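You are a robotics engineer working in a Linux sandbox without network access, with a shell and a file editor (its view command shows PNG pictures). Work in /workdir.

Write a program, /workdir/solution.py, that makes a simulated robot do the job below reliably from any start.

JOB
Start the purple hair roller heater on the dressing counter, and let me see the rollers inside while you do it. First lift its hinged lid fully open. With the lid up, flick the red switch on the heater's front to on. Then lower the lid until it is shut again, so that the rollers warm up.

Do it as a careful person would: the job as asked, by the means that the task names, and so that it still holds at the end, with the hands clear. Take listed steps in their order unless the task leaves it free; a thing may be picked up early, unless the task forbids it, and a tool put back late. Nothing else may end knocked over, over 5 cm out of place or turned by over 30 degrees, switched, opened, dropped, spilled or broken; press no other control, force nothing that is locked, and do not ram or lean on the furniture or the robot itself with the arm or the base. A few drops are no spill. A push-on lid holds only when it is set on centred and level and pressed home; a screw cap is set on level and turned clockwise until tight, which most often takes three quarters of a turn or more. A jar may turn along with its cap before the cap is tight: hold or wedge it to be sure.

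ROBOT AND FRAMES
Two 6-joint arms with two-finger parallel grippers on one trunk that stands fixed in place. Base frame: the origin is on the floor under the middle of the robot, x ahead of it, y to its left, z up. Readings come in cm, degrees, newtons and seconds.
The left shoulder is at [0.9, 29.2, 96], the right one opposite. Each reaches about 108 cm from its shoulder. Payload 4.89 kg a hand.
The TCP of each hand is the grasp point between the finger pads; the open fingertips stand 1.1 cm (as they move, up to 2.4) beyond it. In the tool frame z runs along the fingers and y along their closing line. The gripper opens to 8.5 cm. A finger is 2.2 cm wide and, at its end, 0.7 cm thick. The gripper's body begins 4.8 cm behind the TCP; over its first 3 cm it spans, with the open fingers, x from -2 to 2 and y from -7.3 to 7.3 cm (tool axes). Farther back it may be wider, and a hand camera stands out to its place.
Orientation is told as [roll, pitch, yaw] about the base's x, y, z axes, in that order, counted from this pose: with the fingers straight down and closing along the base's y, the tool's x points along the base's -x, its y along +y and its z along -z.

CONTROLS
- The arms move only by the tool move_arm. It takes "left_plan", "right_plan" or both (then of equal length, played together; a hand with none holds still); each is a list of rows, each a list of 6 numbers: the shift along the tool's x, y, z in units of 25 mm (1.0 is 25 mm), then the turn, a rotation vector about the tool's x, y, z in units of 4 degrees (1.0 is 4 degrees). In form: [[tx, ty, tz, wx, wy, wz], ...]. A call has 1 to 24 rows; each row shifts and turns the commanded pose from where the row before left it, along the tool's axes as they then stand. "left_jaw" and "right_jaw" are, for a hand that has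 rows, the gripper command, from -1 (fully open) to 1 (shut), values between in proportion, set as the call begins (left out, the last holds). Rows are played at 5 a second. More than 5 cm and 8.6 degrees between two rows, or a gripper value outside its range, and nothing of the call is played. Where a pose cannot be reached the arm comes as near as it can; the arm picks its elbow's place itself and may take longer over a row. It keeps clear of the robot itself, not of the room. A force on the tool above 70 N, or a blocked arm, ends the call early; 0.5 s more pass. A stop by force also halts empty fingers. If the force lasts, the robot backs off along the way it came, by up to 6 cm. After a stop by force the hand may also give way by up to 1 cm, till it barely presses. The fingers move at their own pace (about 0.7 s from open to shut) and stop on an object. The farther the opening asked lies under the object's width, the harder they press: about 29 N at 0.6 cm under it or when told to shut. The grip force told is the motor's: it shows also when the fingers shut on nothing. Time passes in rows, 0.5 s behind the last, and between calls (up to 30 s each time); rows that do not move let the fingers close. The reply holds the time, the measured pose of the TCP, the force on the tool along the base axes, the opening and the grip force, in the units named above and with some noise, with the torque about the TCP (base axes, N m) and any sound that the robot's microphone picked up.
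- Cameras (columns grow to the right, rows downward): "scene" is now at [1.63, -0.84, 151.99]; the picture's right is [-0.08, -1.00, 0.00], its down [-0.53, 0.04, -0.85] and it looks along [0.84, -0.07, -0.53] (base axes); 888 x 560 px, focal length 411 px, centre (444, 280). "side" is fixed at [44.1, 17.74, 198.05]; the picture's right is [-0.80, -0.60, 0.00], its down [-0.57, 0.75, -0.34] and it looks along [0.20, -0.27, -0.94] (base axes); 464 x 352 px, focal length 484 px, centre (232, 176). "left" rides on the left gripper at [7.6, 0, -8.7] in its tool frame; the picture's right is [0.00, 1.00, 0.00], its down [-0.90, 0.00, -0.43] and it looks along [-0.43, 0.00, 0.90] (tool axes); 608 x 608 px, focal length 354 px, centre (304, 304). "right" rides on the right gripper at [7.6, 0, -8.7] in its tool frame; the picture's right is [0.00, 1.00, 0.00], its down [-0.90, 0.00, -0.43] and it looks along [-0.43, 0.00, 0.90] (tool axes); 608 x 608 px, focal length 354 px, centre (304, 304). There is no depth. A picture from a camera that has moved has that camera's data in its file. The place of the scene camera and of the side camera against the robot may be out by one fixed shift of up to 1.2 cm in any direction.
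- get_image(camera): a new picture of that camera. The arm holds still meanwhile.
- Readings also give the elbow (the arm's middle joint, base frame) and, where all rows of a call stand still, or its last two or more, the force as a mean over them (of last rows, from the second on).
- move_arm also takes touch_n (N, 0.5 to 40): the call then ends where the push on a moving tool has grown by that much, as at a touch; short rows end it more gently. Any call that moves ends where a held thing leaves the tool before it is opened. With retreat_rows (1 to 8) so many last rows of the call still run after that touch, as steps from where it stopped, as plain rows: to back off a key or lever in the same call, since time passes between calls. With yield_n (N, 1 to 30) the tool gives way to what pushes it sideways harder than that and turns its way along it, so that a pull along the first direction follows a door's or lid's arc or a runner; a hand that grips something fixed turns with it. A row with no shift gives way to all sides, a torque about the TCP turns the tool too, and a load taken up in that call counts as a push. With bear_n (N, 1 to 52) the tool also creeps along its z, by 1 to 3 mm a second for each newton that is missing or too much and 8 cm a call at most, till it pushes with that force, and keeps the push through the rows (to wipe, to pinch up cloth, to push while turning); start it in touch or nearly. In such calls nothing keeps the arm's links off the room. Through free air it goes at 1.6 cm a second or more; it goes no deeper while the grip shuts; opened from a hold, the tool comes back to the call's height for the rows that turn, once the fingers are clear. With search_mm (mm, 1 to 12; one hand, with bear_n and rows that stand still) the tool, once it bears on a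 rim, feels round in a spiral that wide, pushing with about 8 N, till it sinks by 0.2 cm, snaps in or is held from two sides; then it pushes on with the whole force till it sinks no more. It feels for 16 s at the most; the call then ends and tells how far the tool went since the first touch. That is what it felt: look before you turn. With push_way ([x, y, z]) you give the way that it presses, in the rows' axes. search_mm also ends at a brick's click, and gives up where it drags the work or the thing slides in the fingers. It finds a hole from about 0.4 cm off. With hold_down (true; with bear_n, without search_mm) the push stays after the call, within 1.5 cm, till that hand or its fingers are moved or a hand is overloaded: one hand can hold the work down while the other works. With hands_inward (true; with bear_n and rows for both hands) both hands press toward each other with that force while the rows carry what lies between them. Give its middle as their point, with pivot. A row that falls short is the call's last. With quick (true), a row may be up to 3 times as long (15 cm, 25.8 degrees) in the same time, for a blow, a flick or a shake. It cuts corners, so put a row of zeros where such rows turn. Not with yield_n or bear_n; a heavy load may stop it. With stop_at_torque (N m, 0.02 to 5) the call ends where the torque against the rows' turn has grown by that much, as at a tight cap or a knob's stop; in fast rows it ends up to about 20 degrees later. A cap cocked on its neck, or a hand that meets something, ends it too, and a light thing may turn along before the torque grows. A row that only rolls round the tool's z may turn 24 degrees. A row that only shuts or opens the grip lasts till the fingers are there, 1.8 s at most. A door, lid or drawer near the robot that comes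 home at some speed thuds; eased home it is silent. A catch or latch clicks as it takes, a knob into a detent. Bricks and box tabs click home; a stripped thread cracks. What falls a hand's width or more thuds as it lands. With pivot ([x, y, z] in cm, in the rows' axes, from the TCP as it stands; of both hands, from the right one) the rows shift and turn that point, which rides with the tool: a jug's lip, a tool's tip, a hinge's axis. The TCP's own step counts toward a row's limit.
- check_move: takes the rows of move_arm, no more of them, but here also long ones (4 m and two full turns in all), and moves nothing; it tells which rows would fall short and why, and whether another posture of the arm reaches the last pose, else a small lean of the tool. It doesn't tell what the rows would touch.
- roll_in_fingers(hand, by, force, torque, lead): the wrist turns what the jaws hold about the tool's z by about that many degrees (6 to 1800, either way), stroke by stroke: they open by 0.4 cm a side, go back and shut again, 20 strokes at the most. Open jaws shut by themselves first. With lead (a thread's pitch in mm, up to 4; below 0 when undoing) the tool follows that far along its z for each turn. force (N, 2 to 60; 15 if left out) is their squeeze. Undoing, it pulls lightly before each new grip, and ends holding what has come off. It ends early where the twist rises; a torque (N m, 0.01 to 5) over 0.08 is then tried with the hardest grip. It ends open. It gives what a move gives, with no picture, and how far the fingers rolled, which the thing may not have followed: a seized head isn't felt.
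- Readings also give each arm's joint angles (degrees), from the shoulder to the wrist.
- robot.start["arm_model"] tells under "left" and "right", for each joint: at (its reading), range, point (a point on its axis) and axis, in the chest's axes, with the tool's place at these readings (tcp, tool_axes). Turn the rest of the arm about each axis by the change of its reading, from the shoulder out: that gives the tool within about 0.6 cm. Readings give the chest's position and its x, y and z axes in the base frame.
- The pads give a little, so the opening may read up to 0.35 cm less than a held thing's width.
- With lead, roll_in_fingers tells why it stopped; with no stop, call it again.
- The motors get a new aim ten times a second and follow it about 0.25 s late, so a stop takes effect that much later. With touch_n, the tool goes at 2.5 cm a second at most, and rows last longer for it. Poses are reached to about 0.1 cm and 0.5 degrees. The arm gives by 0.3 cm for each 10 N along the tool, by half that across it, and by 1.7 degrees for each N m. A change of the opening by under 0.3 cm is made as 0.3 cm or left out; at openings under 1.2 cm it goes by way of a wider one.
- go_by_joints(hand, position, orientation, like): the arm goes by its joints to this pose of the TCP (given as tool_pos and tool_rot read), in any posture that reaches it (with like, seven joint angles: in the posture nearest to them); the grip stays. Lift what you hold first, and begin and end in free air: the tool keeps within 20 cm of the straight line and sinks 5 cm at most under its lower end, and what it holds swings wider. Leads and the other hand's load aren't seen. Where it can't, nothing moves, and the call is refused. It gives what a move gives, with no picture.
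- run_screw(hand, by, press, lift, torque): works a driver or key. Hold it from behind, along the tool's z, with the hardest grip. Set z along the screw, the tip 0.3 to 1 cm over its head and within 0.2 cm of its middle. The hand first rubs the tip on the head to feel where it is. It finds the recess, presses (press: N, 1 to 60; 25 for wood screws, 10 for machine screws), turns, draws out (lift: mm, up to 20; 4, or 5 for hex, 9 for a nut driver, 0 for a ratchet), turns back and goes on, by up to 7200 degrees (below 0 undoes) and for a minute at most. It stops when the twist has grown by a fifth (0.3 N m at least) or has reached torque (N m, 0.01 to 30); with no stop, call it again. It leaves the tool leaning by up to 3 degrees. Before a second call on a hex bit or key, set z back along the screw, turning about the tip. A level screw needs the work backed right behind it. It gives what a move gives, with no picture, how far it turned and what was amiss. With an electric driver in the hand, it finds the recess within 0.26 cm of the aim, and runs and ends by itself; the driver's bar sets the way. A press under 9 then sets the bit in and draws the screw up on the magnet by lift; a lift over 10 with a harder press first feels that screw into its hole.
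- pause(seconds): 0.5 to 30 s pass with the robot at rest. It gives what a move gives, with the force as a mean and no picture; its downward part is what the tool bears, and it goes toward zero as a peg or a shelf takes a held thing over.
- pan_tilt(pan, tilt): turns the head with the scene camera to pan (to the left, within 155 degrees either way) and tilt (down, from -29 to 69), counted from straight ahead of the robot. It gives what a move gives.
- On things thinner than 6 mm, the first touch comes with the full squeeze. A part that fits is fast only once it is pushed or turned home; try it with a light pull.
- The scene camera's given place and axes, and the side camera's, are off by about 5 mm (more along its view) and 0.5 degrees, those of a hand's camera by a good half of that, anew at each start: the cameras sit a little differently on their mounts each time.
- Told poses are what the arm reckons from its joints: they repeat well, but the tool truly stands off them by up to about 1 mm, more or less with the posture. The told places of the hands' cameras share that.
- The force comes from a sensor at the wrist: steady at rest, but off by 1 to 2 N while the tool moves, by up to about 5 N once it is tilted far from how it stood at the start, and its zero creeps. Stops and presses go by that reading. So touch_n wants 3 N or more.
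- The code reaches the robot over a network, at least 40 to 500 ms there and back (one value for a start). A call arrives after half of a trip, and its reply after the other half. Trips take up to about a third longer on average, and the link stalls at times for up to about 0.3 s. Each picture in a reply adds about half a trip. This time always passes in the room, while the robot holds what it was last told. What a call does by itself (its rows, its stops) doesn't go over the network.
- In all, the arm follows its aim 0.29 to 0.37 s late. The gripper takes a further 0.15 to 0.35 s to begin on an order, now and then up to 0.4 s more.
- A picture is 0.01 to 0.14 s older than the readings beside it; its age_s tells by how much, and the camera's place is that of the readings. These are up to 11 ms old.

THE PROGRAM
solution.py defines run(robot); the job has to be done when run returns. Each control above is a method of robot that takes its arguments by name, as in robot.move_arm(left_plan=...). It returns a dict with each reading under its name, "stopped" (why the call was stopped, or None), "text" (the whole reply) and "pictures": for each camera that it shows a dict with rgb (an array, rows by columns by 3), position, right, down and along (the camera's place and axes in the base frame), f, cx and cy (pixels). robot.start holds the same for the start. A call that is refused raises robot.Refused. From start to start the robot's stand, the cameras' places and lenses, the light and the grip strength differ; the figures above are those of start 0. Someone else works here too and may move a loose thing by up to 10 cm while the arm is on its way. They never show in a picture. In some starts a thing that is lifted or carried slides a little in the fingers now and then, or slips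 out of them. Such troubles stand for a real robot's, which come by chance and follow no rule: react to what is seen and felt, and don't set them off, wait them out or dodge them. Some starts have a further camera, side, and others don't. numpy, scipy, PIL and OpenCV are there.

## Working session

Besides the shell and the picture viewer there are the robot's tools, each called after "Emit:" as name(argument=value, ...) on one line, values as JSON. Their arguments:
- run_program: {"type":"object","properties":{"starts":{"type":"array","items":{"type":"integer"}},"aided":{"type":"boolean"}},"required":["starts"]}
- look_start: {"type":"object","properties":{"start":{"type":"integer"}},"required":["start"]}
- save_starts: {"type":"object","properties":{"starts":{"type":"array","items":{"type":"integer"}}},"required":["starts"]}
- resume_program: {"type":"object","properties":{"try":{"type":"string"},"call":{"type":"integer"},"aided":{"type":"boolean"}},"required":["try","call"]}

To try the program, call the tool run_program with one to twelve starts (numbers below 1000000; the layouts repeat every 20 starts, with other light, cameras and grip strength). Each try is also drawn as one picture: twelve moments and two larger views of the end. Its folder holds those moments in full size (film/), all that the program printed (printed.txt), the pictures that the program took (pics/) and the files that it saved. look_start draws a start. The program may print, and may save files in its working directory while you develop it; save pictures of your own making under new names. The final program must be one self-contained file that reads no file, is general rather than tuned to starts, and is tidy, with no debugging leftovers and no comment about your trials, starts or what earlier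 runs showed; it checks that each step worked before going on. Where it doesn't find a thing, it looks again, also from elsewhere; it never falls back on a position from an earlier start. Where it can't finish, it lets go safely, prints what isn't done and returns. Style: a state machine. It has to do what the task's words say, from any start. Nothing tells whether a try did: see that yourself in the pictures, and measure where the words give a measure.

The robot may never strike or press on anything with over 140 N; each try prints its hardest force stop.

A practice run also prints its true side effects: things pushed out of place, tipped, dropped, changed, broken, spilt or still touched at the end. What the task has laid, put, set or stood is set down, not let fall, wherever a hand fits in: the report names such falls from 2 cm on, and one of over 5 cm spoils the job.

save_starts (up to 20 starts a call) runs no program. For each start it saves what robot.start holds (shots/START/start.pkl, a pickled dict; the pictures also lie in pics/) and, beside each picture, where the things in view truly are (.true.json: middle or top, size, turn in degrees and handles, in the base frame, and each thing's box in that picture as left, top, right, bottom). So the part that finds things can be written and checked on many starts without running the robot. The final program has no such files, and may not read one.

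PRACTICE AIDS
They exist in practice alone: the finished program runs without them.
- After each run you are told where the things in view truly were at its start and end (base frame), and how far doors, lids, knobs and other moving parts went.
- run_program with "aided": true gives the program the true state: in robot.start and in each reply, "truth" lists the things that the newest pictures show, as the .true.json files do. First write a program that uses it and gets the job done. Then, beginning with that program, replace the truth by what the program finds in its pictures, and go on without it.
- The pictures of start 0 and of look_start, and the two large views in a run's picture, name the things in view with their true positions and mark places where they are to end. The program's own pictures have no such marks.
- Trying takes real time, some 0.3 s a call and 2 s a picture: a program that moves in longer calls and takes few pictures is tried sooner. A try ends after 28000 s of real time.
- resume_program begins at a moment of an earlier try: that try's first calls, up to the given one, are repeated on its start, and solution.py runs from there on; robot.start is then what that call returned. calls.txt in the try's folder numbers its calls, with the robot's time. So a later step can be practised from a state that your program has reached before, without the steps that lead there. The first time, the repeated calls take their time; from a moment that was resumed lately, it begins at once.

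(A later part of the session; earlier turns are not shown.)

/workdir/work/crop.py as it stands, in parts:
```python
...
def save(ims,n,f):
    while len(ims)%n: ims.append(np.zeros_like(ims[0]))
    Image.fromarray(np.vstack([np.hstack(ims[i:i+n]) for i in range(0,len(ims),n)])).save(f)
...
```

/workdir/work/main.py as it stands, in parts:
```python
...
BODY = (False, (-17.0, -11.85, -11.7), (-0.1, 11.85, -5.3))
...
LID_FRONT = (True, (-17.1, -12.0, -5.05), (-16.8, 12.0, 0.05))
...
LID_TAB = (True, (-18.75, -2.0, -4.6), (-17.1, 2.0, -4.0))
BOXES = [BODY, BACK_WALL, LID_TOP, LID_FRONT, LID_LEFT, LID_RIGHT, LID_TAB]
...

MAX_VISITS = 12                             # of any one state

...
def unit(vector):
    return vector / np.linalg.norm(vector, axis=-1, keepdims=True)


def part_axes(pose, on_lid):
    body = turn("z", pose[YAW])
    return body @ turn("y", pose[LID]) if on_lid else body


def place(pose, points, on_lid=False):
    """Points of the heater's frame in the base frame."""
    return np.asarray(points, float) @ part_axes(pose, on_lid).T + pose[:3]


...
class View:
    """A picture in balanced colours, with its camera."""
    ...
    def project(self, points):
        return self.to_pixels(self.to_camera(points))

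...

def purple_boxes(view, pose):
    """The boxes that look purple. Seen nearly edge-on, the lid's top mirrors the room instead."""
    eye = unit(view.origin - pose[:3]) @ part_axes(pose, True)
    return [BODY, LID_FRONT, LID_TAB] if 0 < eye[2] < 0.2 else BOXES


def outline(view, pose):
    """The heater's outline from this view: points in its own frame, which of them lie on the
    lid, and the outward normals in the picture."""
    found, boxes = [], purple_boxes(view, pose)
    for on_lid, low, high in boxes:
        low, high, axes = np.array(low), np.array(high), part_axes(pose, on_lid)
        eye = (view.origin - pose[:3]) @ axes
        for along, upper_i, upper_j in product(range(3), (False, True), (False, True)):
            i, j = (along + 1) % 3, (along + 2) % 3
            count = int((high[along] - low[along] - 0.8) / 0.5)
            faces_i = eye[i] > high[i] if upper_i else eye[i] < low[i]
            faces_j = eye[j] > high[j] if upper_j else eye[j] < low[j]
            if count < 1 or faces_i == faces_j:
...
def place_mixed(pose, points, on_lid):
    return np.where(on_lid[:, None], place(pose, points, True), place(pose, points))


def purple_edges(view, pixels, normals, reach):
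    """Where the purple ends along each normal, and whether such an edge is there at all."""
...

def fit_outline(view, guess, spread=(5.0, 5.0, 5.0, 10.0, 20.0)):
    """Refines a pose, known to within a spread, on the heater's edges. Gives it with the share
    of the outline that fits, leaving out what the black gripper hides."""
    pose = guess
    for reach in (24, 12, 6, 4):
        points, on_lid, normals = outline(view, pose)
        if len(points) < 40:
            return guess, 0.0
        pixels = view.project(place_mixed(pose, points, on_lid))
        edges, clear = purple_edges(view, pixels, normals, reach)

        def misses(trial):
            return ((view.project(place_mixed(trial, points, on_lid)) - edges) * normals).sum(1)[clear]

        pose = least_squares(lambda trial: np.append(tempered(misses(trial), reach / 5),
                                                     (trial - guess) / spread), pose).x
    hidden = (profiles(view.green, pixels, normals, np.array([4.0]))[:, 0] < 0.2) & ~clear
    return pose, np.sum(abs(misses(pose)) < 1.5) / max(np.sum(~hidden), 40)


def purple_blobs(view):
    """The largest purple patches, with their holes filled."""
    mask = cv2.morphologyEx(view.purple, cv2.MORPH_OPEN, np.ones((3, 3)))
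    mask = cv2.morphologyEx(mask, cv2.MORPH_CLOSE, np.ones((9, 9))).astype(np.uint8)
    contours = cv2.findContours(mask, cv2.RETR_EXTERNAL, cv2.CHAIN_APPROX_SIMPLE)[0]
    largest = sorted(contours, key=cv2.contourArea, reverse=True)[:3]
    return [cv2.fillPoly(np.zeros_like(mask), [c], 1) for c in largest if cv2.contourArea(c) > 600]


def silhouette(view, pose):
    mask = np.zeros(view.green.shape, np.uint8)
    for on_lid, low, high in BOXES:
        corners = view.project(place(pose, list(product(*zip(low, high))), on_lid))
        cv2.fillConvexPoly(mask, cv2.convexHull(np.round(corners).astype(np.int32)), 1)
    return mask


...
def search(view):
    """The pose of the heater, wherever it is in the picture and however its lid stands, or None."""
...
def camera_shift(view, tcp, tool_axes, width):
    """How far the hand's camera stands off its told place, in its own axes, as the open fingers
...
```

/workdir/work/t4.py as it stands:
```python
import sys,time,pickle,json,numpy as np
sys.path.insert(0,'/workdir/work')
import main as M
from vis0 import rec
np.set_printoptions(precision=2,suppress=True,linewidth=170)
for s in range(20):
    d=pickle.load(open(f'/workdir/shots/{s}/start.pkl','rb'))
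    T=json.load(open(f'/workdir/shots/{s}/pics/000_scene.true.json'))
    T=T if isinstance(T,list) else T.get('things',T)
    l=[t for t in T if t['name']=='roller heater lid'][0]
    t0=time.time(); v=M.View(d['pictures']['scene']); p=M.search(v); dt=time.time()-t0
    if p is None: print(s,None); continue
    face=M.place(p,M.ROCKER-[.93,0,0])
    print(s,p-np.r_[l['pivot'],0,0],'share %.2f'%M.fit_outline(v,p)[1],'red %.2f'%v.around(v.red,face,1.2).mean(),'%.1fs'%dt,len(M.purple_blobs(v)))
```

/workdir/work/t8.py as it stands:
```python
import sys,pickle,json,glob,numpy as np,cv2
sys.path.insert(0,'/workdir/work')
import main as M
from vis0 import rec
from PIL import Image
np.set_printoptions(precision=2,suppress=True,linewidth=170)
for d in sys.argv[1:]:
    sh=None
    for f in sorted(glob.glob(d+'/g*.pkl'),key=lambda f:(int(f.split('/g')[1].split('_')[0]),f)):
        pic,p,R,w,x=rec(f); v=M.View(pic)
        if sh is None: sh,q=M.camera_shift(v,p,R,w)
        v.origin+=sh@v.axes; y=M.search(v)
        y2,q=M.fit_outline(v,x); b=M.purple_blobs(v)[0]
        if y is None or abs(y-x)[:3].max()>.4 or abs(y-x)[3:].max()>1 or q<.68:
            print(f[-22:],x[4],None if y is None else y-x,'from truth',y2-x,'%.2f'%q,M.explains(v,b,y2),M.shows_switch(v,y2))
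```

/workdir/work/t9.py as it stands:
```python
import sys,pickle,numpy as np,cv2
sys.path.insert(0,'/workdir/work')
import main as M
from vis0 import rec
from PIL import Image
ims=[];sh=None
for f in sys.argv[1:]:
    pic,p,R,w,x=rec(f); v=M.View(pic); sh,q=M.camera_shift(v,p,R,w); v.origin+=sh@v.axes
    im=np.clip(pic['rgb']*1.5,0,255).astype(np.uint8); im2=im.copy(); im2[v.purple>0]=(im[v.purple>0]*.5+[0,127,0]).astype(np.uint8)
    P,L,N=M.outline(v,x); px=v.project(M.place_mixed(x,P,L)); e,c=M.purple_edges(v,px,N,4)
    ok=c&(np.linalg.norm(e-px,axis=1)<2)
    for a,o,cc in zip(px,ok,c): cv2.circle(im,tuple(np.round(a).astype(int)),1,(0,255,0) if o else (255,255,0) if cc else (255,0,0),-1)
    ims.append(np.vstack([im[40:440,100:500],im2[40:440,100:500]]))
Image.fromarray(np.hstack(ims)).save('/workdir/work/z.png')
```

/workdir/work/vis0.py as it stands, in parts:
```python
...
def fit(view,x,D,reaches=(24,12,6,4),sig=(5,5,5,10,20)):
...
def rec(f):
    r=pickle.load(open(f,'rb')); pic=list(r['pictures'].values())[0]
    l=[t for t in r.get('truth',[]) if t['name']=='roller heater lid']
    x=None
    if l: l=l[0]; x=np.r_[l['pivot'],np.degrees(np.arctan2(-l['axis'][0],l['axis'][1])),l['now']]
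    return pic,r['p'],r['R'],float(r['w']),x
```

```bash
cd /workdir; cat > work/t14.py <<'E'
import sys,glob,numpy as np,cv2
sys.path.insert(0,'/workdir/work')
import main as M
from vis0 import rec
from PIL import Image
np.set_printoptions(precision=2,suppress=True,linewidth=170)
ims=[]
for d in sys.argv[1:]:
    pic,p,R,w,x=rec(d+'/005_survey.pkl'); sh,q=M.camera_shift(M.View(pic),p,R,w); g=None;n=0
    for f in sorted(glob.glob(d+'/*_survey.pkl')+glob.glob(d+'/*_reach_tab.pkl')):
        pic,p,R,w,x=rec(f); v=M.View(pic); v.origin+=sh@v.axes
        if not 5<x[4]<95: continue
        if 'survey' in f: g=M.search(v); print(f[-26:],x[4],None if g is None else g-x); continue
        y,s=M.fit_outline(v,g,(.1,.1,.1,.3,.3)); B=M.purple_blobs(v)
        sil=cv2.dilate(M.silhouette(v,y),np.ones((7,7)))
        cov=sil[B[0]*v.purple>0].mean()
        print(f[-26:],y-x,'share %.2f cov %.3f'%(s,cov),'graz %.2f'%(M.unit(v.origin-x[:3])@M.part_axes(x,True))[2],M.place(y,M.TAB,True)-M.place(x,M.TAB,True))
        g=y
        if n<1 and (cov<.98 or s<.3):
            n+=1; im=pic['rgb'].copy(); im2=im.copy(); im2[(B[0]*v.purple>0)&(sil==0)]=(0,255,0)
            P,L,N=M.outline(v,y); px=v.project(M.place_mixed(y,P,L)); e,c=M.purple_edges(v,px,N,4)
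            ok=c&(np.linalg.norm(e-px,axis=1)<2)
            for a,o,cc in zip(px,ok,c): cv2.circle(im,tuple(np.round(a).astype(int)),1,(0,255,0) if o else (255,255,0) if cc else (255,0,0),-1)
            ims.append(cv2.resize(np.vstack([im[120:420],im2[120:420]]),None,fx=1.4,fy=1.4))
if ims: Image.fromarray(np.hstack(ims)).save('/workdir/work/z.png')
E
python3 work/t14.py runs/015_start36 runs/015_start38
```

```text
015_start36/028_survey.pkl 51.2 [-0.   -0.25  0.09 -0.13  0.19]
_start36/030_reach_tab.pkl [-0.04 -0.17  0.03 -0.21  0.37] share 0.60 cov 1.000 graz -0.01 [ 0.03 -0.11  0.12]
_start36/032_reach_tab.pkl [ 0.35 -0.17  0.28 -0.27  0.16] share 0.44 cov 0.967 graz 0.03 [ 0.39 -0.1   0.32]
015_start36/034_survey.pkl 51.2 [-0.   -0.27  0.11 -0.33 -0.49]
_start36/036_reach_tab.pkl [ 0.19 -0.16  0.22 -0.21 -0.65] share 0.56 cov 1.000 graz -0.01 [ 0.06 -0.11  0.05]
_start36/038_reach_tab.pkl [ 0.43 -0.17  0.38 -0.47 -0.48] share 0.45 cov 0.972 graz 0.02 [ 0.33 -0.05  0.26]
015_start36/040_survey.pkl 51.2 [ 0.04 -0.24  0.11 -0.12  0.12]
_start36/042_reach_tab.pkl [ 0.13 -0.14  0.15 -0.24 -0.19] share 0.57 cov 1.000 graz -0.00 [ 0.09 -0.08  0.1 ]
_start36/044_reach_tab.pkl [ 0.38 -0.16  0.34 -0.38 -0.19] share 0.39 cov 0.969 graz 0.03 [ 0.34 -0.06  0.29]
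015_start36/046_survey.pkl 51.2 [ 0.02 -0.21  0.08  0.04  0.13]
_start36/048_reach_tab.pkl [ 0.06 -0.17  0.09 -0.23 -0.08] share 0.55 cov 1.000 graz -0.01 [ 0.05 -0.11  0.07]
_start36/050_reach_tab.pkl [ 0.41 -0.16  0.35 -0.34 -0.3 ] share 0.48 cov 0.968 graz 0.03 [ 0.35 -0.08  0.27]
015_start36/052_survey.pkl 51.2 [-0.   -0.29  0.1  -0.29  0.1 ]
_start36/054_reach_tab.pkl [ 0.06 -0.19  0.1  -0.23 -0.01] share 0.55 cov 0.998 graz -0.01 [ 0.06 -0.13  0.1 ]
_start36/056_reach_tab.pkl [ 0.37 -0.16  0.3  -0.4   0.02] share 0.40 cov 0.966 graz 0.03 [ 0.37 -0.06  0.3 ]
015_start36/058_survey.pkl 51.2 [ 0.06 -0.3   0.15 -0.34 -0.1 ]
_start36/060_reach_tab.pkl [ 0.11 -0.18  0.14 -0.28 -0.23] share 0.56 cov 1.000 graz -0.00 [ 0.06 -0.11  0.08]
_start36/062_reach_tab.pkl [ 0.38 -0.17  0.33 -0.36 -0.19] share 0.38 cov 0.969 graz 0.03 [ 0.35 -0.07  0.28]
015_start36/064_survey.pkl 51.2 [ 0.04 -0.28  0.11 -0.33  0.06]
_start36/066_reach_tab.pkl [-0.04 -0.16  0.04 -0.23  0.34] share 0.61 cov 1.000 graz -0.01 [ 0.03 -0.1   0.13]
_start36/068_reach_tab.pkl [ 0.39 -0.16  0.31 -0.38 -0.12] share 0.46 cov 0.968 graz 0.03 [ 0.37 -0.06  0.28]
015_start36/070_survey.pkl 51.2 [-0.   -0.2   0.09 -0.01  0.15]
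_start36/072_reach_tab.pkl [-0.01 -0.15  0.06 -0.2   0.25] share 0.59 cov 0.999 graz -0.00 [ 0.05 -0.09  0.12]
_start36/074_reach_tab.pkl [ 0.27 -0.16  0.21 -0.31  0.3 ] share 0.30 cov 0.970 graz 0.02 [ 0.33 -0.08  0.29]
015_start36/076_survey.pkl 51.2 [ 0.03 -0.27  0.11 -0.33  0.06]
_start36/078_reach_tab.pkl [ 0.12 -0.17  0.12 -0.24 -0.24] share 0.57 cov 0.998 graz -0.01 [ 0.07 -0.11  0.06]
_start36/080_reach_tab.pkl [ 0.39 -0.14  0.34 -0.32 -0.24] share 0.39 cov 0.969 graz 0.02 [ 0.34 -0.06  0.28]
015_start36/082_survey.pkl 51.2 [ 0.02 -0.23  0.08 -0.04  0.28]
_start36/084_reach_tab.pkl [ 0.06 -0.17  0.07 -0.24  0.05] share 0.55 cov 0.998 graz -0.01 [ 0.07 -0.1   0.08]
_start36/086_reach_tab.pkl [ 0.36 -0.17  0.32 -0.42 -0.09] share 0.39 cov 0.968 graz 0.03 [ 0.34 -0.06  0.3 ]
015_start38/028_survey.pkl 49.0 [-0.15 -0.   -0.29 -0.22  0.32]
_start38/030_reach_tab.pkl [-0.05  0.1  -0.22  0.18  0.43] share 0.67 cov 1.000 graz -0.00 [ 0.03  0.05 -0.11]
_start38/032_reach_tab.pkl [ 0.47  0.13  0.09  0.04 -0.04] share 0.40 cov 0.965 graz 0.03 [0.47 0.11 0.08]
015_start38/034_survey.pkl 49.0 [-0.15  0.07 -0.3   0.19  0.61]
_start38/036_reach_tab.pkl [-0.08  0.1  -0.22  0.25  0.55] share 0.71 cov 1.000 graz 0.00 [ 0.03  0.03 -0.08]
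_start38/038_reach_tab.pkl [-0.09  0.04 -0.2  -0.01  0.17] share 0.29 cov 1.000 graz 0.03 [-0.06  0.05 -0.16]
015_start38/040_survey.pkl 49.0 [-0.13  0.03 -0.29 -0.06  0.38]
_start38/042_reach_tab.pkl [-0.12  0.08 -0.27  0.19  0.79] share 0.66 cov 1.000 graz 0.00 [ 0.03  0.03 -0.06]
_start38/044_reach_tab.pkl [0.48 0.18 0.04 0.14 0.12] share 0.44 cov 0.961 graz 0.03 [0.5  0.14 0.07]
015_start38/046_survey.pkl 49.0 [-0.13  0.06 -0.29  0.18  0.44]
_start38/048_reach_tab.pkl [ 0.    0.07 -0.16  0.21  0.19] share 0.65 cov 1.000 graz 0.00 [ 0.04  0.02 -0.11]
_start38/050_reach_tab.pkl [ 0.03  0.02 -0.12 -0.18 -0.27] share 0.30 cov 1.000 graz 0.03 [-0.02  0.07 -0.19]
015_start38/052_survey.pkl 49.0 [-0.15  0.06 -0.3   0.21  0.63]
_start38/054_reach_tab.pkl [-0.07  0.08 -0.22  0.24  0.49] share 0.63 cov 1.000 graz 0.00 [ 0.02  0.01 -0.09]
_start38/056_reach_tab.pkl [ 0.48  0.14  0.1   0.08 -0.07] share 0.43 cov 0.962 graz 0.03 [0.47 0.12 0.08]
015_start38/058_survey.pkl 49.0 [-0.14  0.07 -0.29  0.19  0.47]
_start38/060_reach_tab.pkl [-0.22  0.04 -0.27  0.23  1.  ] share 0.55 cov 1.000 graz 0.00 [-0.03 -0.02 -0.01]
_start38/062_reach_tab.pkl [-0.17  0.04 -0.29 -0.    0.5 ] share 0.31 cov 0.999 graz 0.03 [-0.07  0.04 -0.16]
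```

View /workdir/work/z.png

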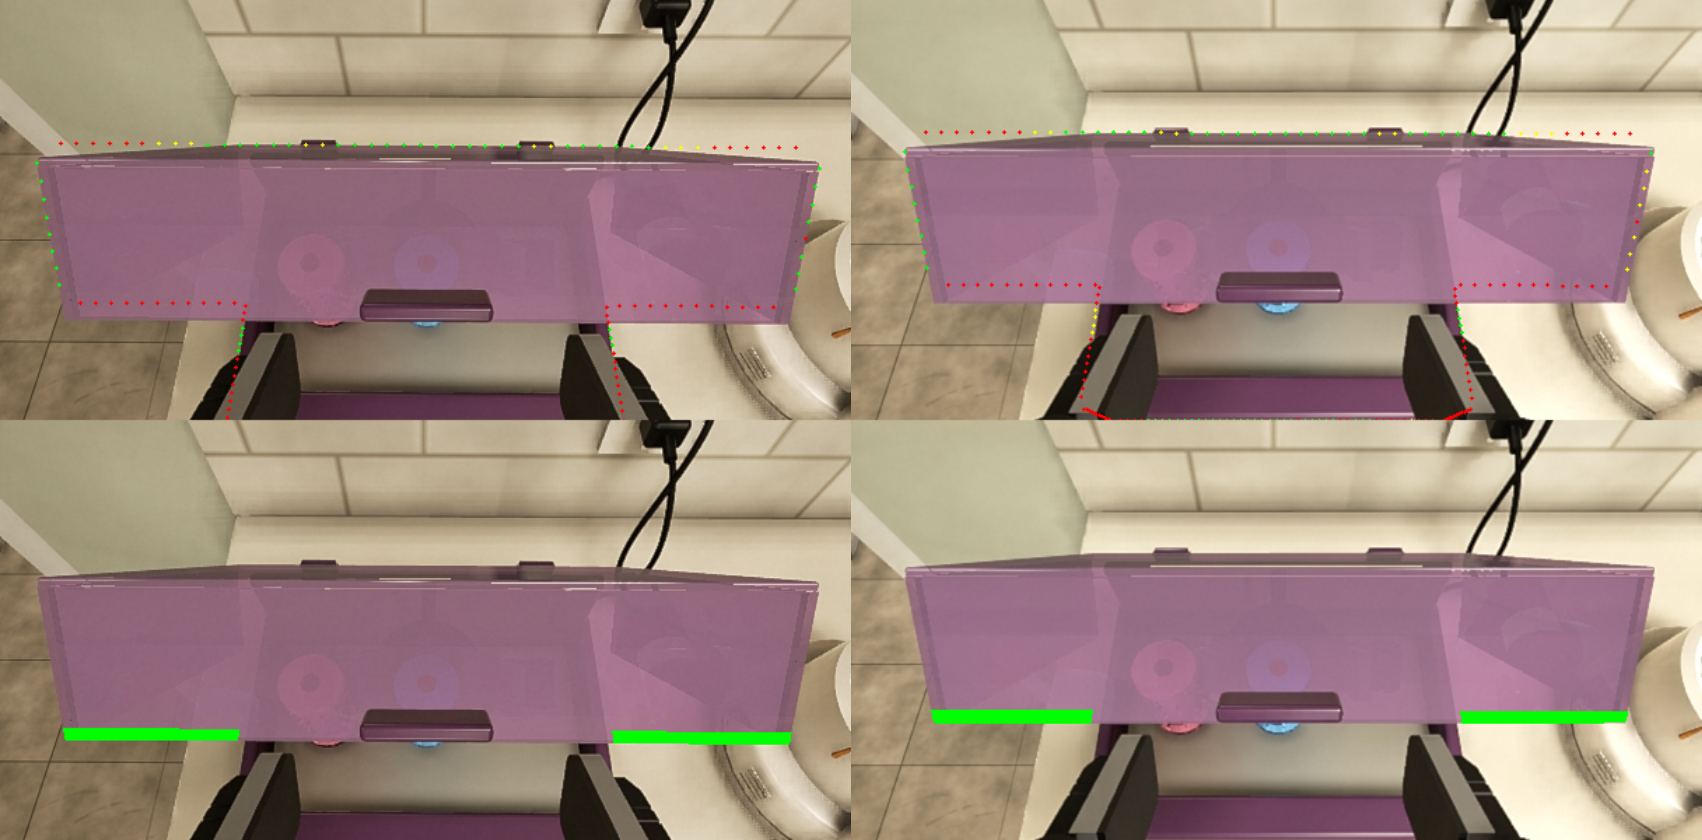

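```bash
cd /workdir; python3 - <<'E'
s=open('work/main.py').read()
def rep(a,b):
    global s
    assert s.count(a)==1,(s.count(a),a)
    s=s.replace(a,b)
rep(s[s.index("def purple_boxes("):s.index("def outline(")],"")
rep('''def outline(view, pose):
    """The heater's outline from this view: points in its own frame, which of them lie on the
    lid, and the outward normals in the picture."""
    found, boxes = [], purple_boxes(view, pose)
''','''def outline(view, pose, boxes):
    """The boxes' outline from this view: points in the heater's frame, which of them lie on the
    lid, and the outward normals in the picture."""
    found = []
''')
rep(s[s.index("def fit_outline("):s.index("    pose = guess\n")],'''def fit_boxes(view, guess, spread, boxes):
    """Refines a pose, known to within a spread, on the purple edges. Gives it with the share of
    the outline that fits, leaving out what the black gripper hides."""
''')
rep("points, on_lid, normals = outline(view, pose)","points, on_lid, normals = outline(view, pose, boxes)")
rep('''def purple_blobs(view):''','''def fit_outline(view, guess, spread=(5.0, 5.0, 5.0, 10.0, 20.0)):
    """The best fit near a guess. Seen nearly edge-on, the lid's top may mirror the room and not
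    look purple, so the heater is then also tried without it."""
    edge_on = abs(unit(view.origin - guess[:3]) @ part_axes(guess, True)[:, 2]) < 0.25
    shapes = [BOXES, [BODY, LID_FRONT, LID_TAB]] if edge_on else [BOXES]
    return max((fit_boxes(view, guess, spread, boxes) for boxes in shapes), key=lambda fit: fit[1])


def purple_blobs(view):''')
rep("MAX_VISITS = 12 ","MAX_VISITS = 20 ")
open('work/main.py','w').write(s)
E
sed -i 's/M.outline(v,\([xy]\))/M.outline(v,\1,M.BOXES)/' work/t9.py work/t11.py work/t14.py
python3 work/t14.py runs/015_start3[5678] | cut -c1-130; python3 work/t11.py runs/014_start33;  python3 work/t11.py runs/014_start34; python3 work/t8.py runs/012_* runs/014_*
```

```text
015_start35/026_survey.pkl 36.8 [ 0.01  0.06 -0.06  0.25 -0.53]
_start35/028_reach_tab.pkl [-0.02  0.09 -0.05  0.27  0.2 ] share 0.67 cov 1.000 graz 0.09 [0.01 0.   0.01]
_start35/030_reach_tab.pkl [-0.1   0.08 -0.16  0.28  0.52] share 0.37 cov 1.000 graz 0.11 [-0.03 -0.   -0.  ]
015_start35/088_survey.pkl 56.6 [-0.09  0.04 -0.06  0.05  0.19]
_start35/090_reach_tab.pkl [-0.13  0.06 -0.12  0.13  0.62] share 0.61 cov 1.000 graz -0.06 [0.01 0.02 0.03]
_start35/092_reach_tab.pkl [ 0.17  0.06  0.08  0.09 -0.67] share 0.66 cov 0.995 graz -0.03 [ 0.02  0.04 -0.08]
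015_start36/028_survey.pkl 51.2 [-0.   -0.26  0.09 -0.19  0.21]
_start36/030_reach_tab.pkl [-0.05 -0.17  0.02 -0.22  0.41] share 0.61 cov 1.000 graz -0.01 [ 0.03 -0.11  0.13]
_start36/032_reach_tab.pkl [ 0.08 -0.17  0.09 -0.25 -0.11] share 0.67 cov 0.997 graz 0.03 [ 0.05 -0.1   0.06]
015_start36/034_survey.pkl 51.2 [-0.   -0.26  0.1  -0.28 -0.47]
_start36/036_reach_tab.pkl [ 0.3  -0.16  0.32 -0.24 -1.16] share 0.59 cov 1.000 graz -0.01 [ 0.07 -0.1   0.02]
_start36/038_reach_tab.pkl [ 0.08 -0.14  0.11 -0.26 -0.18] share 0.64 cov 0.998 graz 0.02 [ 0.05 -0.08  0.06]
015_start36/040_survey.pkl 51.2 [ 0.04 -0.26  0.11 -0.21  0.09]
_start36/042_reach_tab.pkl [ 0.15 -0.15  0.17 -0.27 -0.31] share 0.57 cov 1.000 graz -0.00 [ 0.09 -0.08  0.09]
_start36/044_reach_tab.pkl [ 0.06 -0.15  0.1  -0.28 -0.11] share 0.66 cov 0.999 graz 0.03 [ 0.04 -0.07  0.07]
015_start36/046_survey.pkl 51.2 [ 0.02 -0.25  0.09 -0.14  0.05]
_start36/048_reach_tab.pkl [ 0.19 -0.18  0.21 -0.29 -0.69] share 0.55 cov 0.999 graz -0.01 [ 0.06 -0.1   0.03]
_start36/050_reach_tab.pkl [ 0.08 -0.16  0.1  -0.27 -0.21] share 0.64 cov 0.998 graz 0.03 [ 0.04 -0.09  0.04]
015_start36/052_survey.pkl 51.2 [-0.   -0.29  0.1  -0.29  0.08]
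_start36/054_reach_tab.pkl [ 0.23 -0.19  0.25 -0.29 -0.76] share 0.55 cov 0.998 graz -0.01 [ 0.08 -0.11  0.05]
_start36/056_reach_tab.pkl [ 0.07 -0.15  0.09 -0.25 -0.17] share 0.66 cov 0.999 graz 0.03 [ 0.03 -0.08  0.05]
015_start36/058_survey.pkl 51.2 [ 0.06 -0.32  0.15 -0.43 -0.14]
_start36/060_reach_tab.pkl [ 0.22 -0.18  0.24 -0.33 -0.73] share 0.58 cov 0.998 graz -0.00 [ 0.07 -0.1   0.05]
_start36/062_reach_tab.pkl [ 0.07 -0.15  0.1  -0.25 -0.16] share 0.64 cov 0.999 graz 0.03 [ 0.04 -0.09  0.06]
015_start36/064_survey.pkl 51.2 [ 0.04 -0.3   0.11 -0.44 -0.01]
_start36/066_reach_tab.pkl [-0.02 -0.16  0.05 -0.24  0.3 ] share 0.61 cov 1.000 graz -0.01 [ 0.04 -0.1   0.13]
_start36/068_reach_tab.pkl [ 0.07 -0.15  0.1  -0.25 -0.11] share 0.65 cov 0.996 graz 0.03 [ 0.05 -0.08  0.07]
015_start36/070_survey.pkl 51.2 [-0.01 -0.24  0.1  -0.18  0.07]
_start36/072_reach_tab.pkl [ 0.01 -0.16  0.08 -0.24  0.18] share 0.62 cov 1.000 graz -0.00 [ 0.04 -0.09  0.13]
_start36/074_reach_tab.pkl [ 0.07 -0.15  0.1  -0.25 -0.11] share 0.66 cov 0.997 graz 0.02 [ 0.05 -0.08  0.07]
015_start36/076_survey.pkl 51.2 [ 0.03 -0.28  0.11 -0.37  0.04]
_start36/078_reach_tab.pkl [ 0.2  -0.17  0.2  -0.28 -0.64] share 0.57 cov 0.998 graz -0.01 [ 0.08 -0.1   0.04]
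_start36/080_reach_tab.pkl [ 0.07 -0.14  0.1  -0.27 -0.16] share 0.65 cov 0.999 graz 0.02 [ 0.04 -0.07  0.06]
015_start36/082_survey.pkl 51.2 [ 0.02 -0.24  0.09 -0.1   0.3 ]
_start36/084_reach_tab.pkl [ 0.22 -0.17  0.21 -0.3  -0.67] share 0.56 cov 0.997 graz -0.01 [ 0.08 -0.09  0.04]
_start36/086_reach_tab.pkl [ 0.05 -0.15  0.1  -0.25 -0.14] share 0.67 cov 0.997 graz 0.03 [ 0.02 -0.08  0.07]
015_start37/027_survey.pkl 37.1 [ 0.07 -0.    0.15 -0.12 -0.22]
_start37/029_reach_tab.pkl [-0.   -0.09  0.08 -0.44 -0.17] share 0.62 cov 1.000 graz 0.10 [-0.02  0.04  0.03]
_start37/031_reach_tab.pkl [-0.05 -0.11  0.03 -0.41  0.2 ] share 0.44 cov 1.000 graz 0.11 [-0.03  0.01  0.09]
015_start37/088_survey.pkl 66.4 [ 0.05  0.02  0.12 -0.12  0.01]
_start37/090_reach_tab.pkl [ 0.33  0.01  0.26 -0.15 -1.18] share 0.72 cov 0.999 graz -0.13 [0.02 0.04 0.03]
_start37/092_reach_tab.pkl [-0.01 -0.03  0.11 -0.16  0.13] share 0.71 cov 0.997 graz -0.09 [0.02 0.   0.13]
015_start38/028_survey.pkl 49.0 [-0.16  0.01 -0.27 -0.14  0.26]
_start38/030_reach_tab.pkl [-0.06  0.1  -0.22  0.18  0.44] share 0.67 cov 1.000 graz -0.00 [ 0.03  0.05 -0.1 ]
_start38/032_reach_tab.pkl [-0.02  0.08 -0.19  0.2   0.37] share 0.66 cov 0.998 graz 0.03 [ 0.05  0.02 -0.09]
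015_start38/034_survey.pkl 49.0 [-0.17  0.05 -0.27  0.17  0.54]
_start38/036_reach_tab.pkl [-0.08  0.1  -0.22  0.25  0.55] share 0.72 cov 1.000 graz 0.00 [ 0.02  0.03 -0.07]
_start38/038_reach_tab.pkl [-0.03  0.08 -0.18  0.21  0.38] share 0.65 cov 0.998 graz 0.03 [ 0.05  0.03 -0.08]
015_start38/040_survey.pkl 49.0 [-0.15  0.03 -0.26 -0.02  0.27]
_start38/042_reach_tab.pkl [-0.01  0.08 -0.16  0.2   0.26] share 0.65 cov 1.000 graz 0.00 [ 0.04  0.03 -0.09]
_start38/044_reach_tab.pkl [-0.02  0.11 -0.18  0.22  0.37] share 0.65 cov 0.998 graz 0.03 [ 0.05  0.05 -0.08]
015_start38/046_survey.pkl 49.0 [-0.15  0.03 -0.26  0.04  0.26]
_start38/048_reach_tab.pkl [ 0.01  0.07 -0.14  0.21  0.12] share 0.69 cov 1.000 graz 0.00 [ 0.04  0.02 -0.11]
_start38/050_reach_tab.pkl [-0.01  0.07 -0.18  0.2   0.34] share 0.66 cov 1.000 graz 0.03 [ 0.06  0.02 -0.09]
015_start38/052_survey.pkl 49.0 [-0.17  0.05 -0.28  0.18  0.56]
_start38/054_reach_tab.pkl [-0.05  0.08 -0.2   0.24  0.37] share 0.65 cov 1.000 graz 0.00 [ 0.02  0.01 -0.1 ]
_start38/056_reach_tab.pkl [-0.03  0.08 -0.19  0.22  0.4 ] share 0.65 cov 0.998 graz 0.03 [ 0.05  0.02 -0.09]
015_start38/058_survey.pkl 49.0 [-0.15  0.06 -0.26  0.15  0.4 ]
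_start38/060_reach_tab.pkl [ 0.01  0.07 -0.16  0.23  0.2 ] share 0.70 cov 1.000 graz 0.00 [ 0.04  0.   -0.1 ]
_start38/062_reach_tab.pkl [-0.04  0.08 -0.19  0.21  0.37] share 0.66 cov 1.000 graz 0.03 [ 0.04  0.02 -0.1 ]
23 -0.0 graz 0.39 [ 0.06 -0.09  0.03 -0.23 -0.16] share 0.87 cov 1.000 tab err [ 0.07 -0.01 -0.02]
25 -0.0 graz 0.36 [ 0.05 -0.08  0.   -0.21 -0.11] share 0.86 cov 0.999 tab err [ 0.05 -0.01 -0.03]
53 20.6 graz 0.23 [ 0.1  -0.04  0.04 -0.08 -0.22] share 0.76 cov 1.000 tab err [ 0.09 -0.02 -0.03]
55 20.6 graz 0.23 [ 0.05 -0.07  0.04 -0.2  -0.17] share 0.78 cov 1.000 tab err [ 0.04 -0.01 -0.02]
81 33.2 graz 0.13 [-0.01 -0.06 -0.06 -0.01 -0.26] share 0.48 cov 1.000 tab err [-0.04 -0.05 -0.14]
83 33.2 graz 0.14 [-0.02 -0.06 -0.06 -0.01 -0.22] share 0.38 cov 1.000 tab err [-0.04 -0.05 -0.13]
106 38.2 graz 0.09 [-0.02 -0.04 -0.01 -0.3   0.14] share 0.65 cov 1.000 tab err [-0.    0.05  0.03]
108 38.2 graz 0.11 [-0.08 -0.06 -0.11 -0.45  0.45] share 0.52 cov 1.000 tab err [-0.02  0.07  0.02]
130 47.6 graz 0.02 [ 0.09 -0.06  0.04 -0.4  -0.05] share 0.75 cov 0.999 tab err [0.08 0.05 0.03]
132 47.6 graz 0.05 [-0.92 -0.04 -0.96 -0.39  4.68] share 0.55 cov 0.998 tab err [-0.01  0.07  0.27]
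146 47.6 graz 0.02 [ 0.09 -0.08  0.05 -0.38 -0.04] share 0.76 cov 1.000 tab err [0.08 0.02 0.04]
148 47.6 graz 0.05 [ 0.03 -0.04 -0.04 -0.33  0.25] share 0.48 cov 1.000 tab err [0.08 0.05 0.03]
160 47.6 graz 0.02 [ 0.09 -0.07  0.05 -0.4  -0.04] share 0.74 cov 1.000 tab err [0.09 0.03 0.04]
162 47.6 graz 0.05 [-1.   -0.06 -1.01 -0.32  5.01] share 0.66 cov 0.998 tab err [-0.02  0.03  0.31]
175 47.6 graz 0.02 [ 0.08 -0.08  0.03 -0.39 -0.03] share 0.75 cov 1.000 tab err [0.07 0.02 0.02]
177 47.6 graz 0.05 [ 0.02 -0.13 -0.03 -0.99  0.03] share 0.48 cov 1.000 tab err [ 0.02  0.14 -0.02]
190 47.6 graz 0.02 [ 0.1  -0.08  0.05 -0.37 -0.05] share 0.74 cov 1.000 tab err [0.09 0.02 0.04]
192 47.6 graz 0.05 [-0.99 -0.06 -1.04 -0.33  5.09] share 0.65 cov 0.998 tab err [0.01 0.04 0.29]
22 -0.0 graz 0.40 [ 0.02  0.18 -0.15  0.17  0.14] share 0.88 cov 1.000 tab err [ 0.01  0.12 -0.11]
24 -0.0 graz 0.37 [-0.    0.14 -0.15  0.16  0.15] share 0.82 cov 1.000 tab err [-0.01  0.09 -0.1 ]
53 20.0 graz 0.25 [-0.01  0.18 -0.14  0.14  0.1 ] share 0.81 cov 1.000 tab err [-0.    0.13 -0.11]
55 20.0 graz 0.24 [-0.03  0.11 -0.12  0.08  0.12] share 0.79 cov 1.000 tab err [-0.02  0.09 -0.08]
81 32.7 graz 0.14 [-0.11  0.16 -0.21  0.08 -0.05] share 0.45 cov 1.000 tab err [-0.11  0.14 -0.23]
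84 32.7 graz 0.15 [-0.04  0.13 -0.14 -0.02  0.25] share 0.31 cov 1.000 tab err [-0.02  0.14 -0.06]
98 32.7 graz 0.14 [-0.09  0.11 -0.14 -0.32  0.18] share 0.40 cov 1.000 tab err [-0.07  0.21 -0.09]
100 32.7 graz 0.15 [-0.06  0.15 -0.13 -0.05  0.25] share 0.33 cov 1.000 tab err [-0.04  0.16 -0.05]
113 32.7 graz 0.15 [-0.11  0.18 -0.22  0.05 -0.08] share 0.47 cov 1.000 tab err [-0.12  0.16 -0.24]
116 32.7 graz 0.14 [-0.1   0.14 -0.21  0.04 -0.07] share 0.35 cov 1.000 tab err [-0.11  0.12 -0.23]
129 32.7 graz 0.15 [-0.09  0.17 -0.2   0.05 -0.09] share 0.42 cov 1.000 tab err [-0.1   0.15 -0.23]
131 32.7 graz 0.15 [-0.09  0.15 -0.19  0.01 -0.09] share 0.34 cov 1.000 tab err [-0.1   0.15 -0.22]
144 32.7 graz 0.15 [-0.08  0.17 -0.22  0.06 -0.1 ] share 0.45 cov 1.000 tab err [-0.09  0.15 -0.25]
146 32.7 graz 0.14 [-0.11  0.14 -0.2   0.03 -0.02] share 0.36 cov 1.000 tab err [-0.11  0.13 -0.21]
172 75.2 graz -0.20 [-0.29  0.22 -0.04 -0.    0.67] share 0.70 cov 1.000 tab err [-0.1   0.22  0.06]
174 75.2 graz -0.15 [-0.21  0.11 -0.16 -0.1   0.67] share 0.71 cov 0.999 tab err [-0.01  0.13 -0.06]
196 87.2 graz -0.30 [-0.18  0.13 -0.12  0.06  0.47] share 0.67 cov 1.000 tab err [-0.03  0.12 -0.08]
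198 87.2 graz -0.24 [-0.18  0.17  0.01  0.07  0.3 ] share 0.57 cov 1.000 tab err [-0.08  0.17  0.03]
/012_start32/g72_3.pkl 43.1 [ 0.11 -0.15 -0.11  0.04  0.24] from truth [ 0.11 -0.15 -0.11  0.02  0.23] 0.65 True True
/014_start33/g33_2.pkl 33.2 None from truth [ 1.26  0.05 -2.72 -0.17  2.85] 0.57 False True
/014_start33/g38_1.pkl 38.2 [-0.03 -0.1   0.06 -0.4  -0.51] from truth [-0.03 -0.1   0.06 -0.4  -0.51] 0.58 True True
/014_start33/g38_2.pkl 38.2 [-0.07  0.02  0.15 -0.4  -0.57] from truth [-0.07  0.02  0.16 -0.39 -0.58] 0.55 True True
/014_start33/g38_3.pkl 38.2 [ 0.29 -0.11 -0.98 -0.7   1.11] from truth [ 0.3  -0.11 -1.   -0.67  1.13] 0.60 True True
/014_start34/g33_1.pkl 32.7 None from truth [-0.33  0.06  0.18  0.03 -0.45] 0.54 True True
/014_start34/g33_2.pkl 32.7 [-0.31  0.08  0.12 -0.09 -0.56] from truth [-0.31  0.08  0.12 -0.08 -0.56] 0.57 True True
/014_start34/g33_3.pkl 32.7 None from truth [ 0.07  0.75 -0.97  0.11  0.34] 0.49 True True
/014_start34/g38_1.pkl 32.7 [-0.14  0.25 -0.22 -0.16  0.02] from truth [-0.14  0.25 -0.22 -0.15  0.01] 0.59 True True
/014_start34/g38_3.pkl 32.7 [-0.08  0.33 -0.24  0.17 -0.21] from truth [-0.08  0.33 -0.24  0.17 -0.2 ] 0.60 True True
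/014_start34/g48_1.pkl 32.7 [-0.16  0.25 -0.17  0.09 -0.19] from truth [-0.16  0.25 -0.17  0.09 -0.18] 0.60 True True
/014_start34/g48_2.pkl 32.7 [-0.15  0.25 -0.2  -0.1  -0.08] from truth [-0.15  0.25 -0.2  -0.1  -0.08] 0.60 True True
/014_start34/g75_3.pkl 75.2 [-0.12  0.25 -0.18 -0.14  0.32] from truth [-0.12  0.25 -0.18 -0.14  0.31] 0.64 True True
```

```bash
cd /workdir; python3 - <<'E'
s=open('work/main.py').read()
a='''    return max((fit_boxes(view, guess, spread, boxes) for boxes in shapes), key=lambda fit: fit[1])
'''
b='''    fits = [fit_boxes(view, guess, spread, boxes) for boxes in shapes]
    return max(fits, key=lambda fit: fit[1] - 0.02 * np.linalg.norm((fit[0] - guess) / spread))
'''
assert a in s
open('work/main.py','w').write(s.replace(a,b))
E
python3 work/t11.py runs/014_start33 | tail -10; python3 work/t4.py | tail -22; cat work/main.py work/dev.py work/e10.py > solution.py
```

```text
130 47.6 graz 0.02 [ 0.09 -0.06  0.04 -0.4  -0.05] share 0.75 cov 0.999 tab err [0.08 0.05 0.03]
132 47.6 graz 0.05 [ 0.07 -0.06 -0.02 -0.4   0.14] share 0.47 cov 1.000 tab err [0.1  0.05 0.02]
146 47.6 graz 0.02 [ 0.09 -0.08  0.05 -0.38 -0.04] share 0.76 cov 1.000 tab err [0.08 0.02 0.04]
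148 47.6 graz 0.05 [ 0.03 -0.04 -0.04 -0.33  0.25] share 0.48 cov 1.000 tab err [0.08 0.05 0.03]
160 47.6 graz 0.02 [ 0.09 -0.07  0.05 -0.4  -0.04] share 0.74 cov 1.000 tab err [0.09 0.03 0.04]
162 47.6 graz 0.05 [ 0.   -0.05 -0.02 -0.28  0.29] share 0.46 cov 0.999 tab err [0.06 0.02 0.06]
175 47.6 graz 0.02 [ 0.08 -0.08  0.03 -0.39 -0.03] share 0.75 cov 1.000 tab err [0.07 0.02 0.02]
177 47.6 graz 0.05 [ 0.02 -0.13 -0.03 -0.99  0.03] share 0.48 cov 1.000 tab err [ 0.02  0.14 -0.02]
190 47.6 graz 0.02 [ 0.1  -0.08  0.05 -0.37 -0.05] share 0.74 cov 1.000 tab err [0.09 0.02 0.04]
192 47.6 graz 0.05 [ 0.08 -0.06 -0.02 -0.37  0.11] share 0.39 cov 1.000 tab err [0.1  0.04 0.01]
0 [-1.43 -1.26 -0.16 -0.4  -0.45] share 0.96 red 0.41 1.3s 1
1 [ 0.32  0.72  0.34 -0.21 -1.09] share 0.92 red 0.48 1.4s 1
2 [ 0.01 -1.53 -0.6  -0.25 -0.62] share 0.93 red 0.45 1.4s 1
3 [-0.08  1.18  0.3   0.89 -0.71] share 0.97 red 0.44 1.3s 1
4 [-0.49 -0.03  0.23 -0.   -0.51] share 0.94 red 0.44 1.6s 1
5 [ 0.81 -0.16 -0.09 -0.14 -0.83] share 0.93 red 0.35 1.3s 1
6 [-1.83  0.37  0.53  0.05 -0.45] share 0.96 red 0.50 1.3s 1
7 [ 0.23  0.01  0.34 -0.71 -0.49] share 0.98 red 0.31 1.6s 1
8 [ 0.51 -0.33  0.85 -0.19 -0.98] share 0.93 red 0.47 1.4s 1
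9 [ 0.89  0.3  -0.47 -0.2  -0.72] share 0.99 red 0.46 1.4s 1
10 [ 0.02  1.09 -0.03 -0.17 -0.54] share 0.96 red 0.57 1.6s 1
11 [-0.07  0.69  0.35 -0.01 -0.82] share 0.98 red 0.52 1.3s 1
12 [-0.05 -1.22 -0.43 -0.23 -0.46] share 0.99 red 0.53 1.3s 1
13 [-0.55 -0.21 -0.42  0.15 -0.34] share 0.96 red 0.46 1.3s 1
14 [ 0.24 -0.1   0.01 -0.17 -1.1 ] share 0.96 red 0.52 1.3s 1
15 [ 0.03  0.72  0.81 -0.14 -0.9 ] share 0.98 red 0.59 1.4s 1
16 [-1.25  0.23 -0.54 -0.35 -0.17] share 0.91 red 0.59 1.4s 1
17 [-0.73 -0.39 -0.11 -0.3  -0.58] share 0.96 red 0.51 1.4s 1
18 [-0.73 -0.56 -0.12 -0.57 -0.24] share 0.93 red 0.47 1.5s 1
19 [ 0.06  1.11 -0.12 -0.05 -0.78] share 0.98 red 0.45 1.4s 1
```

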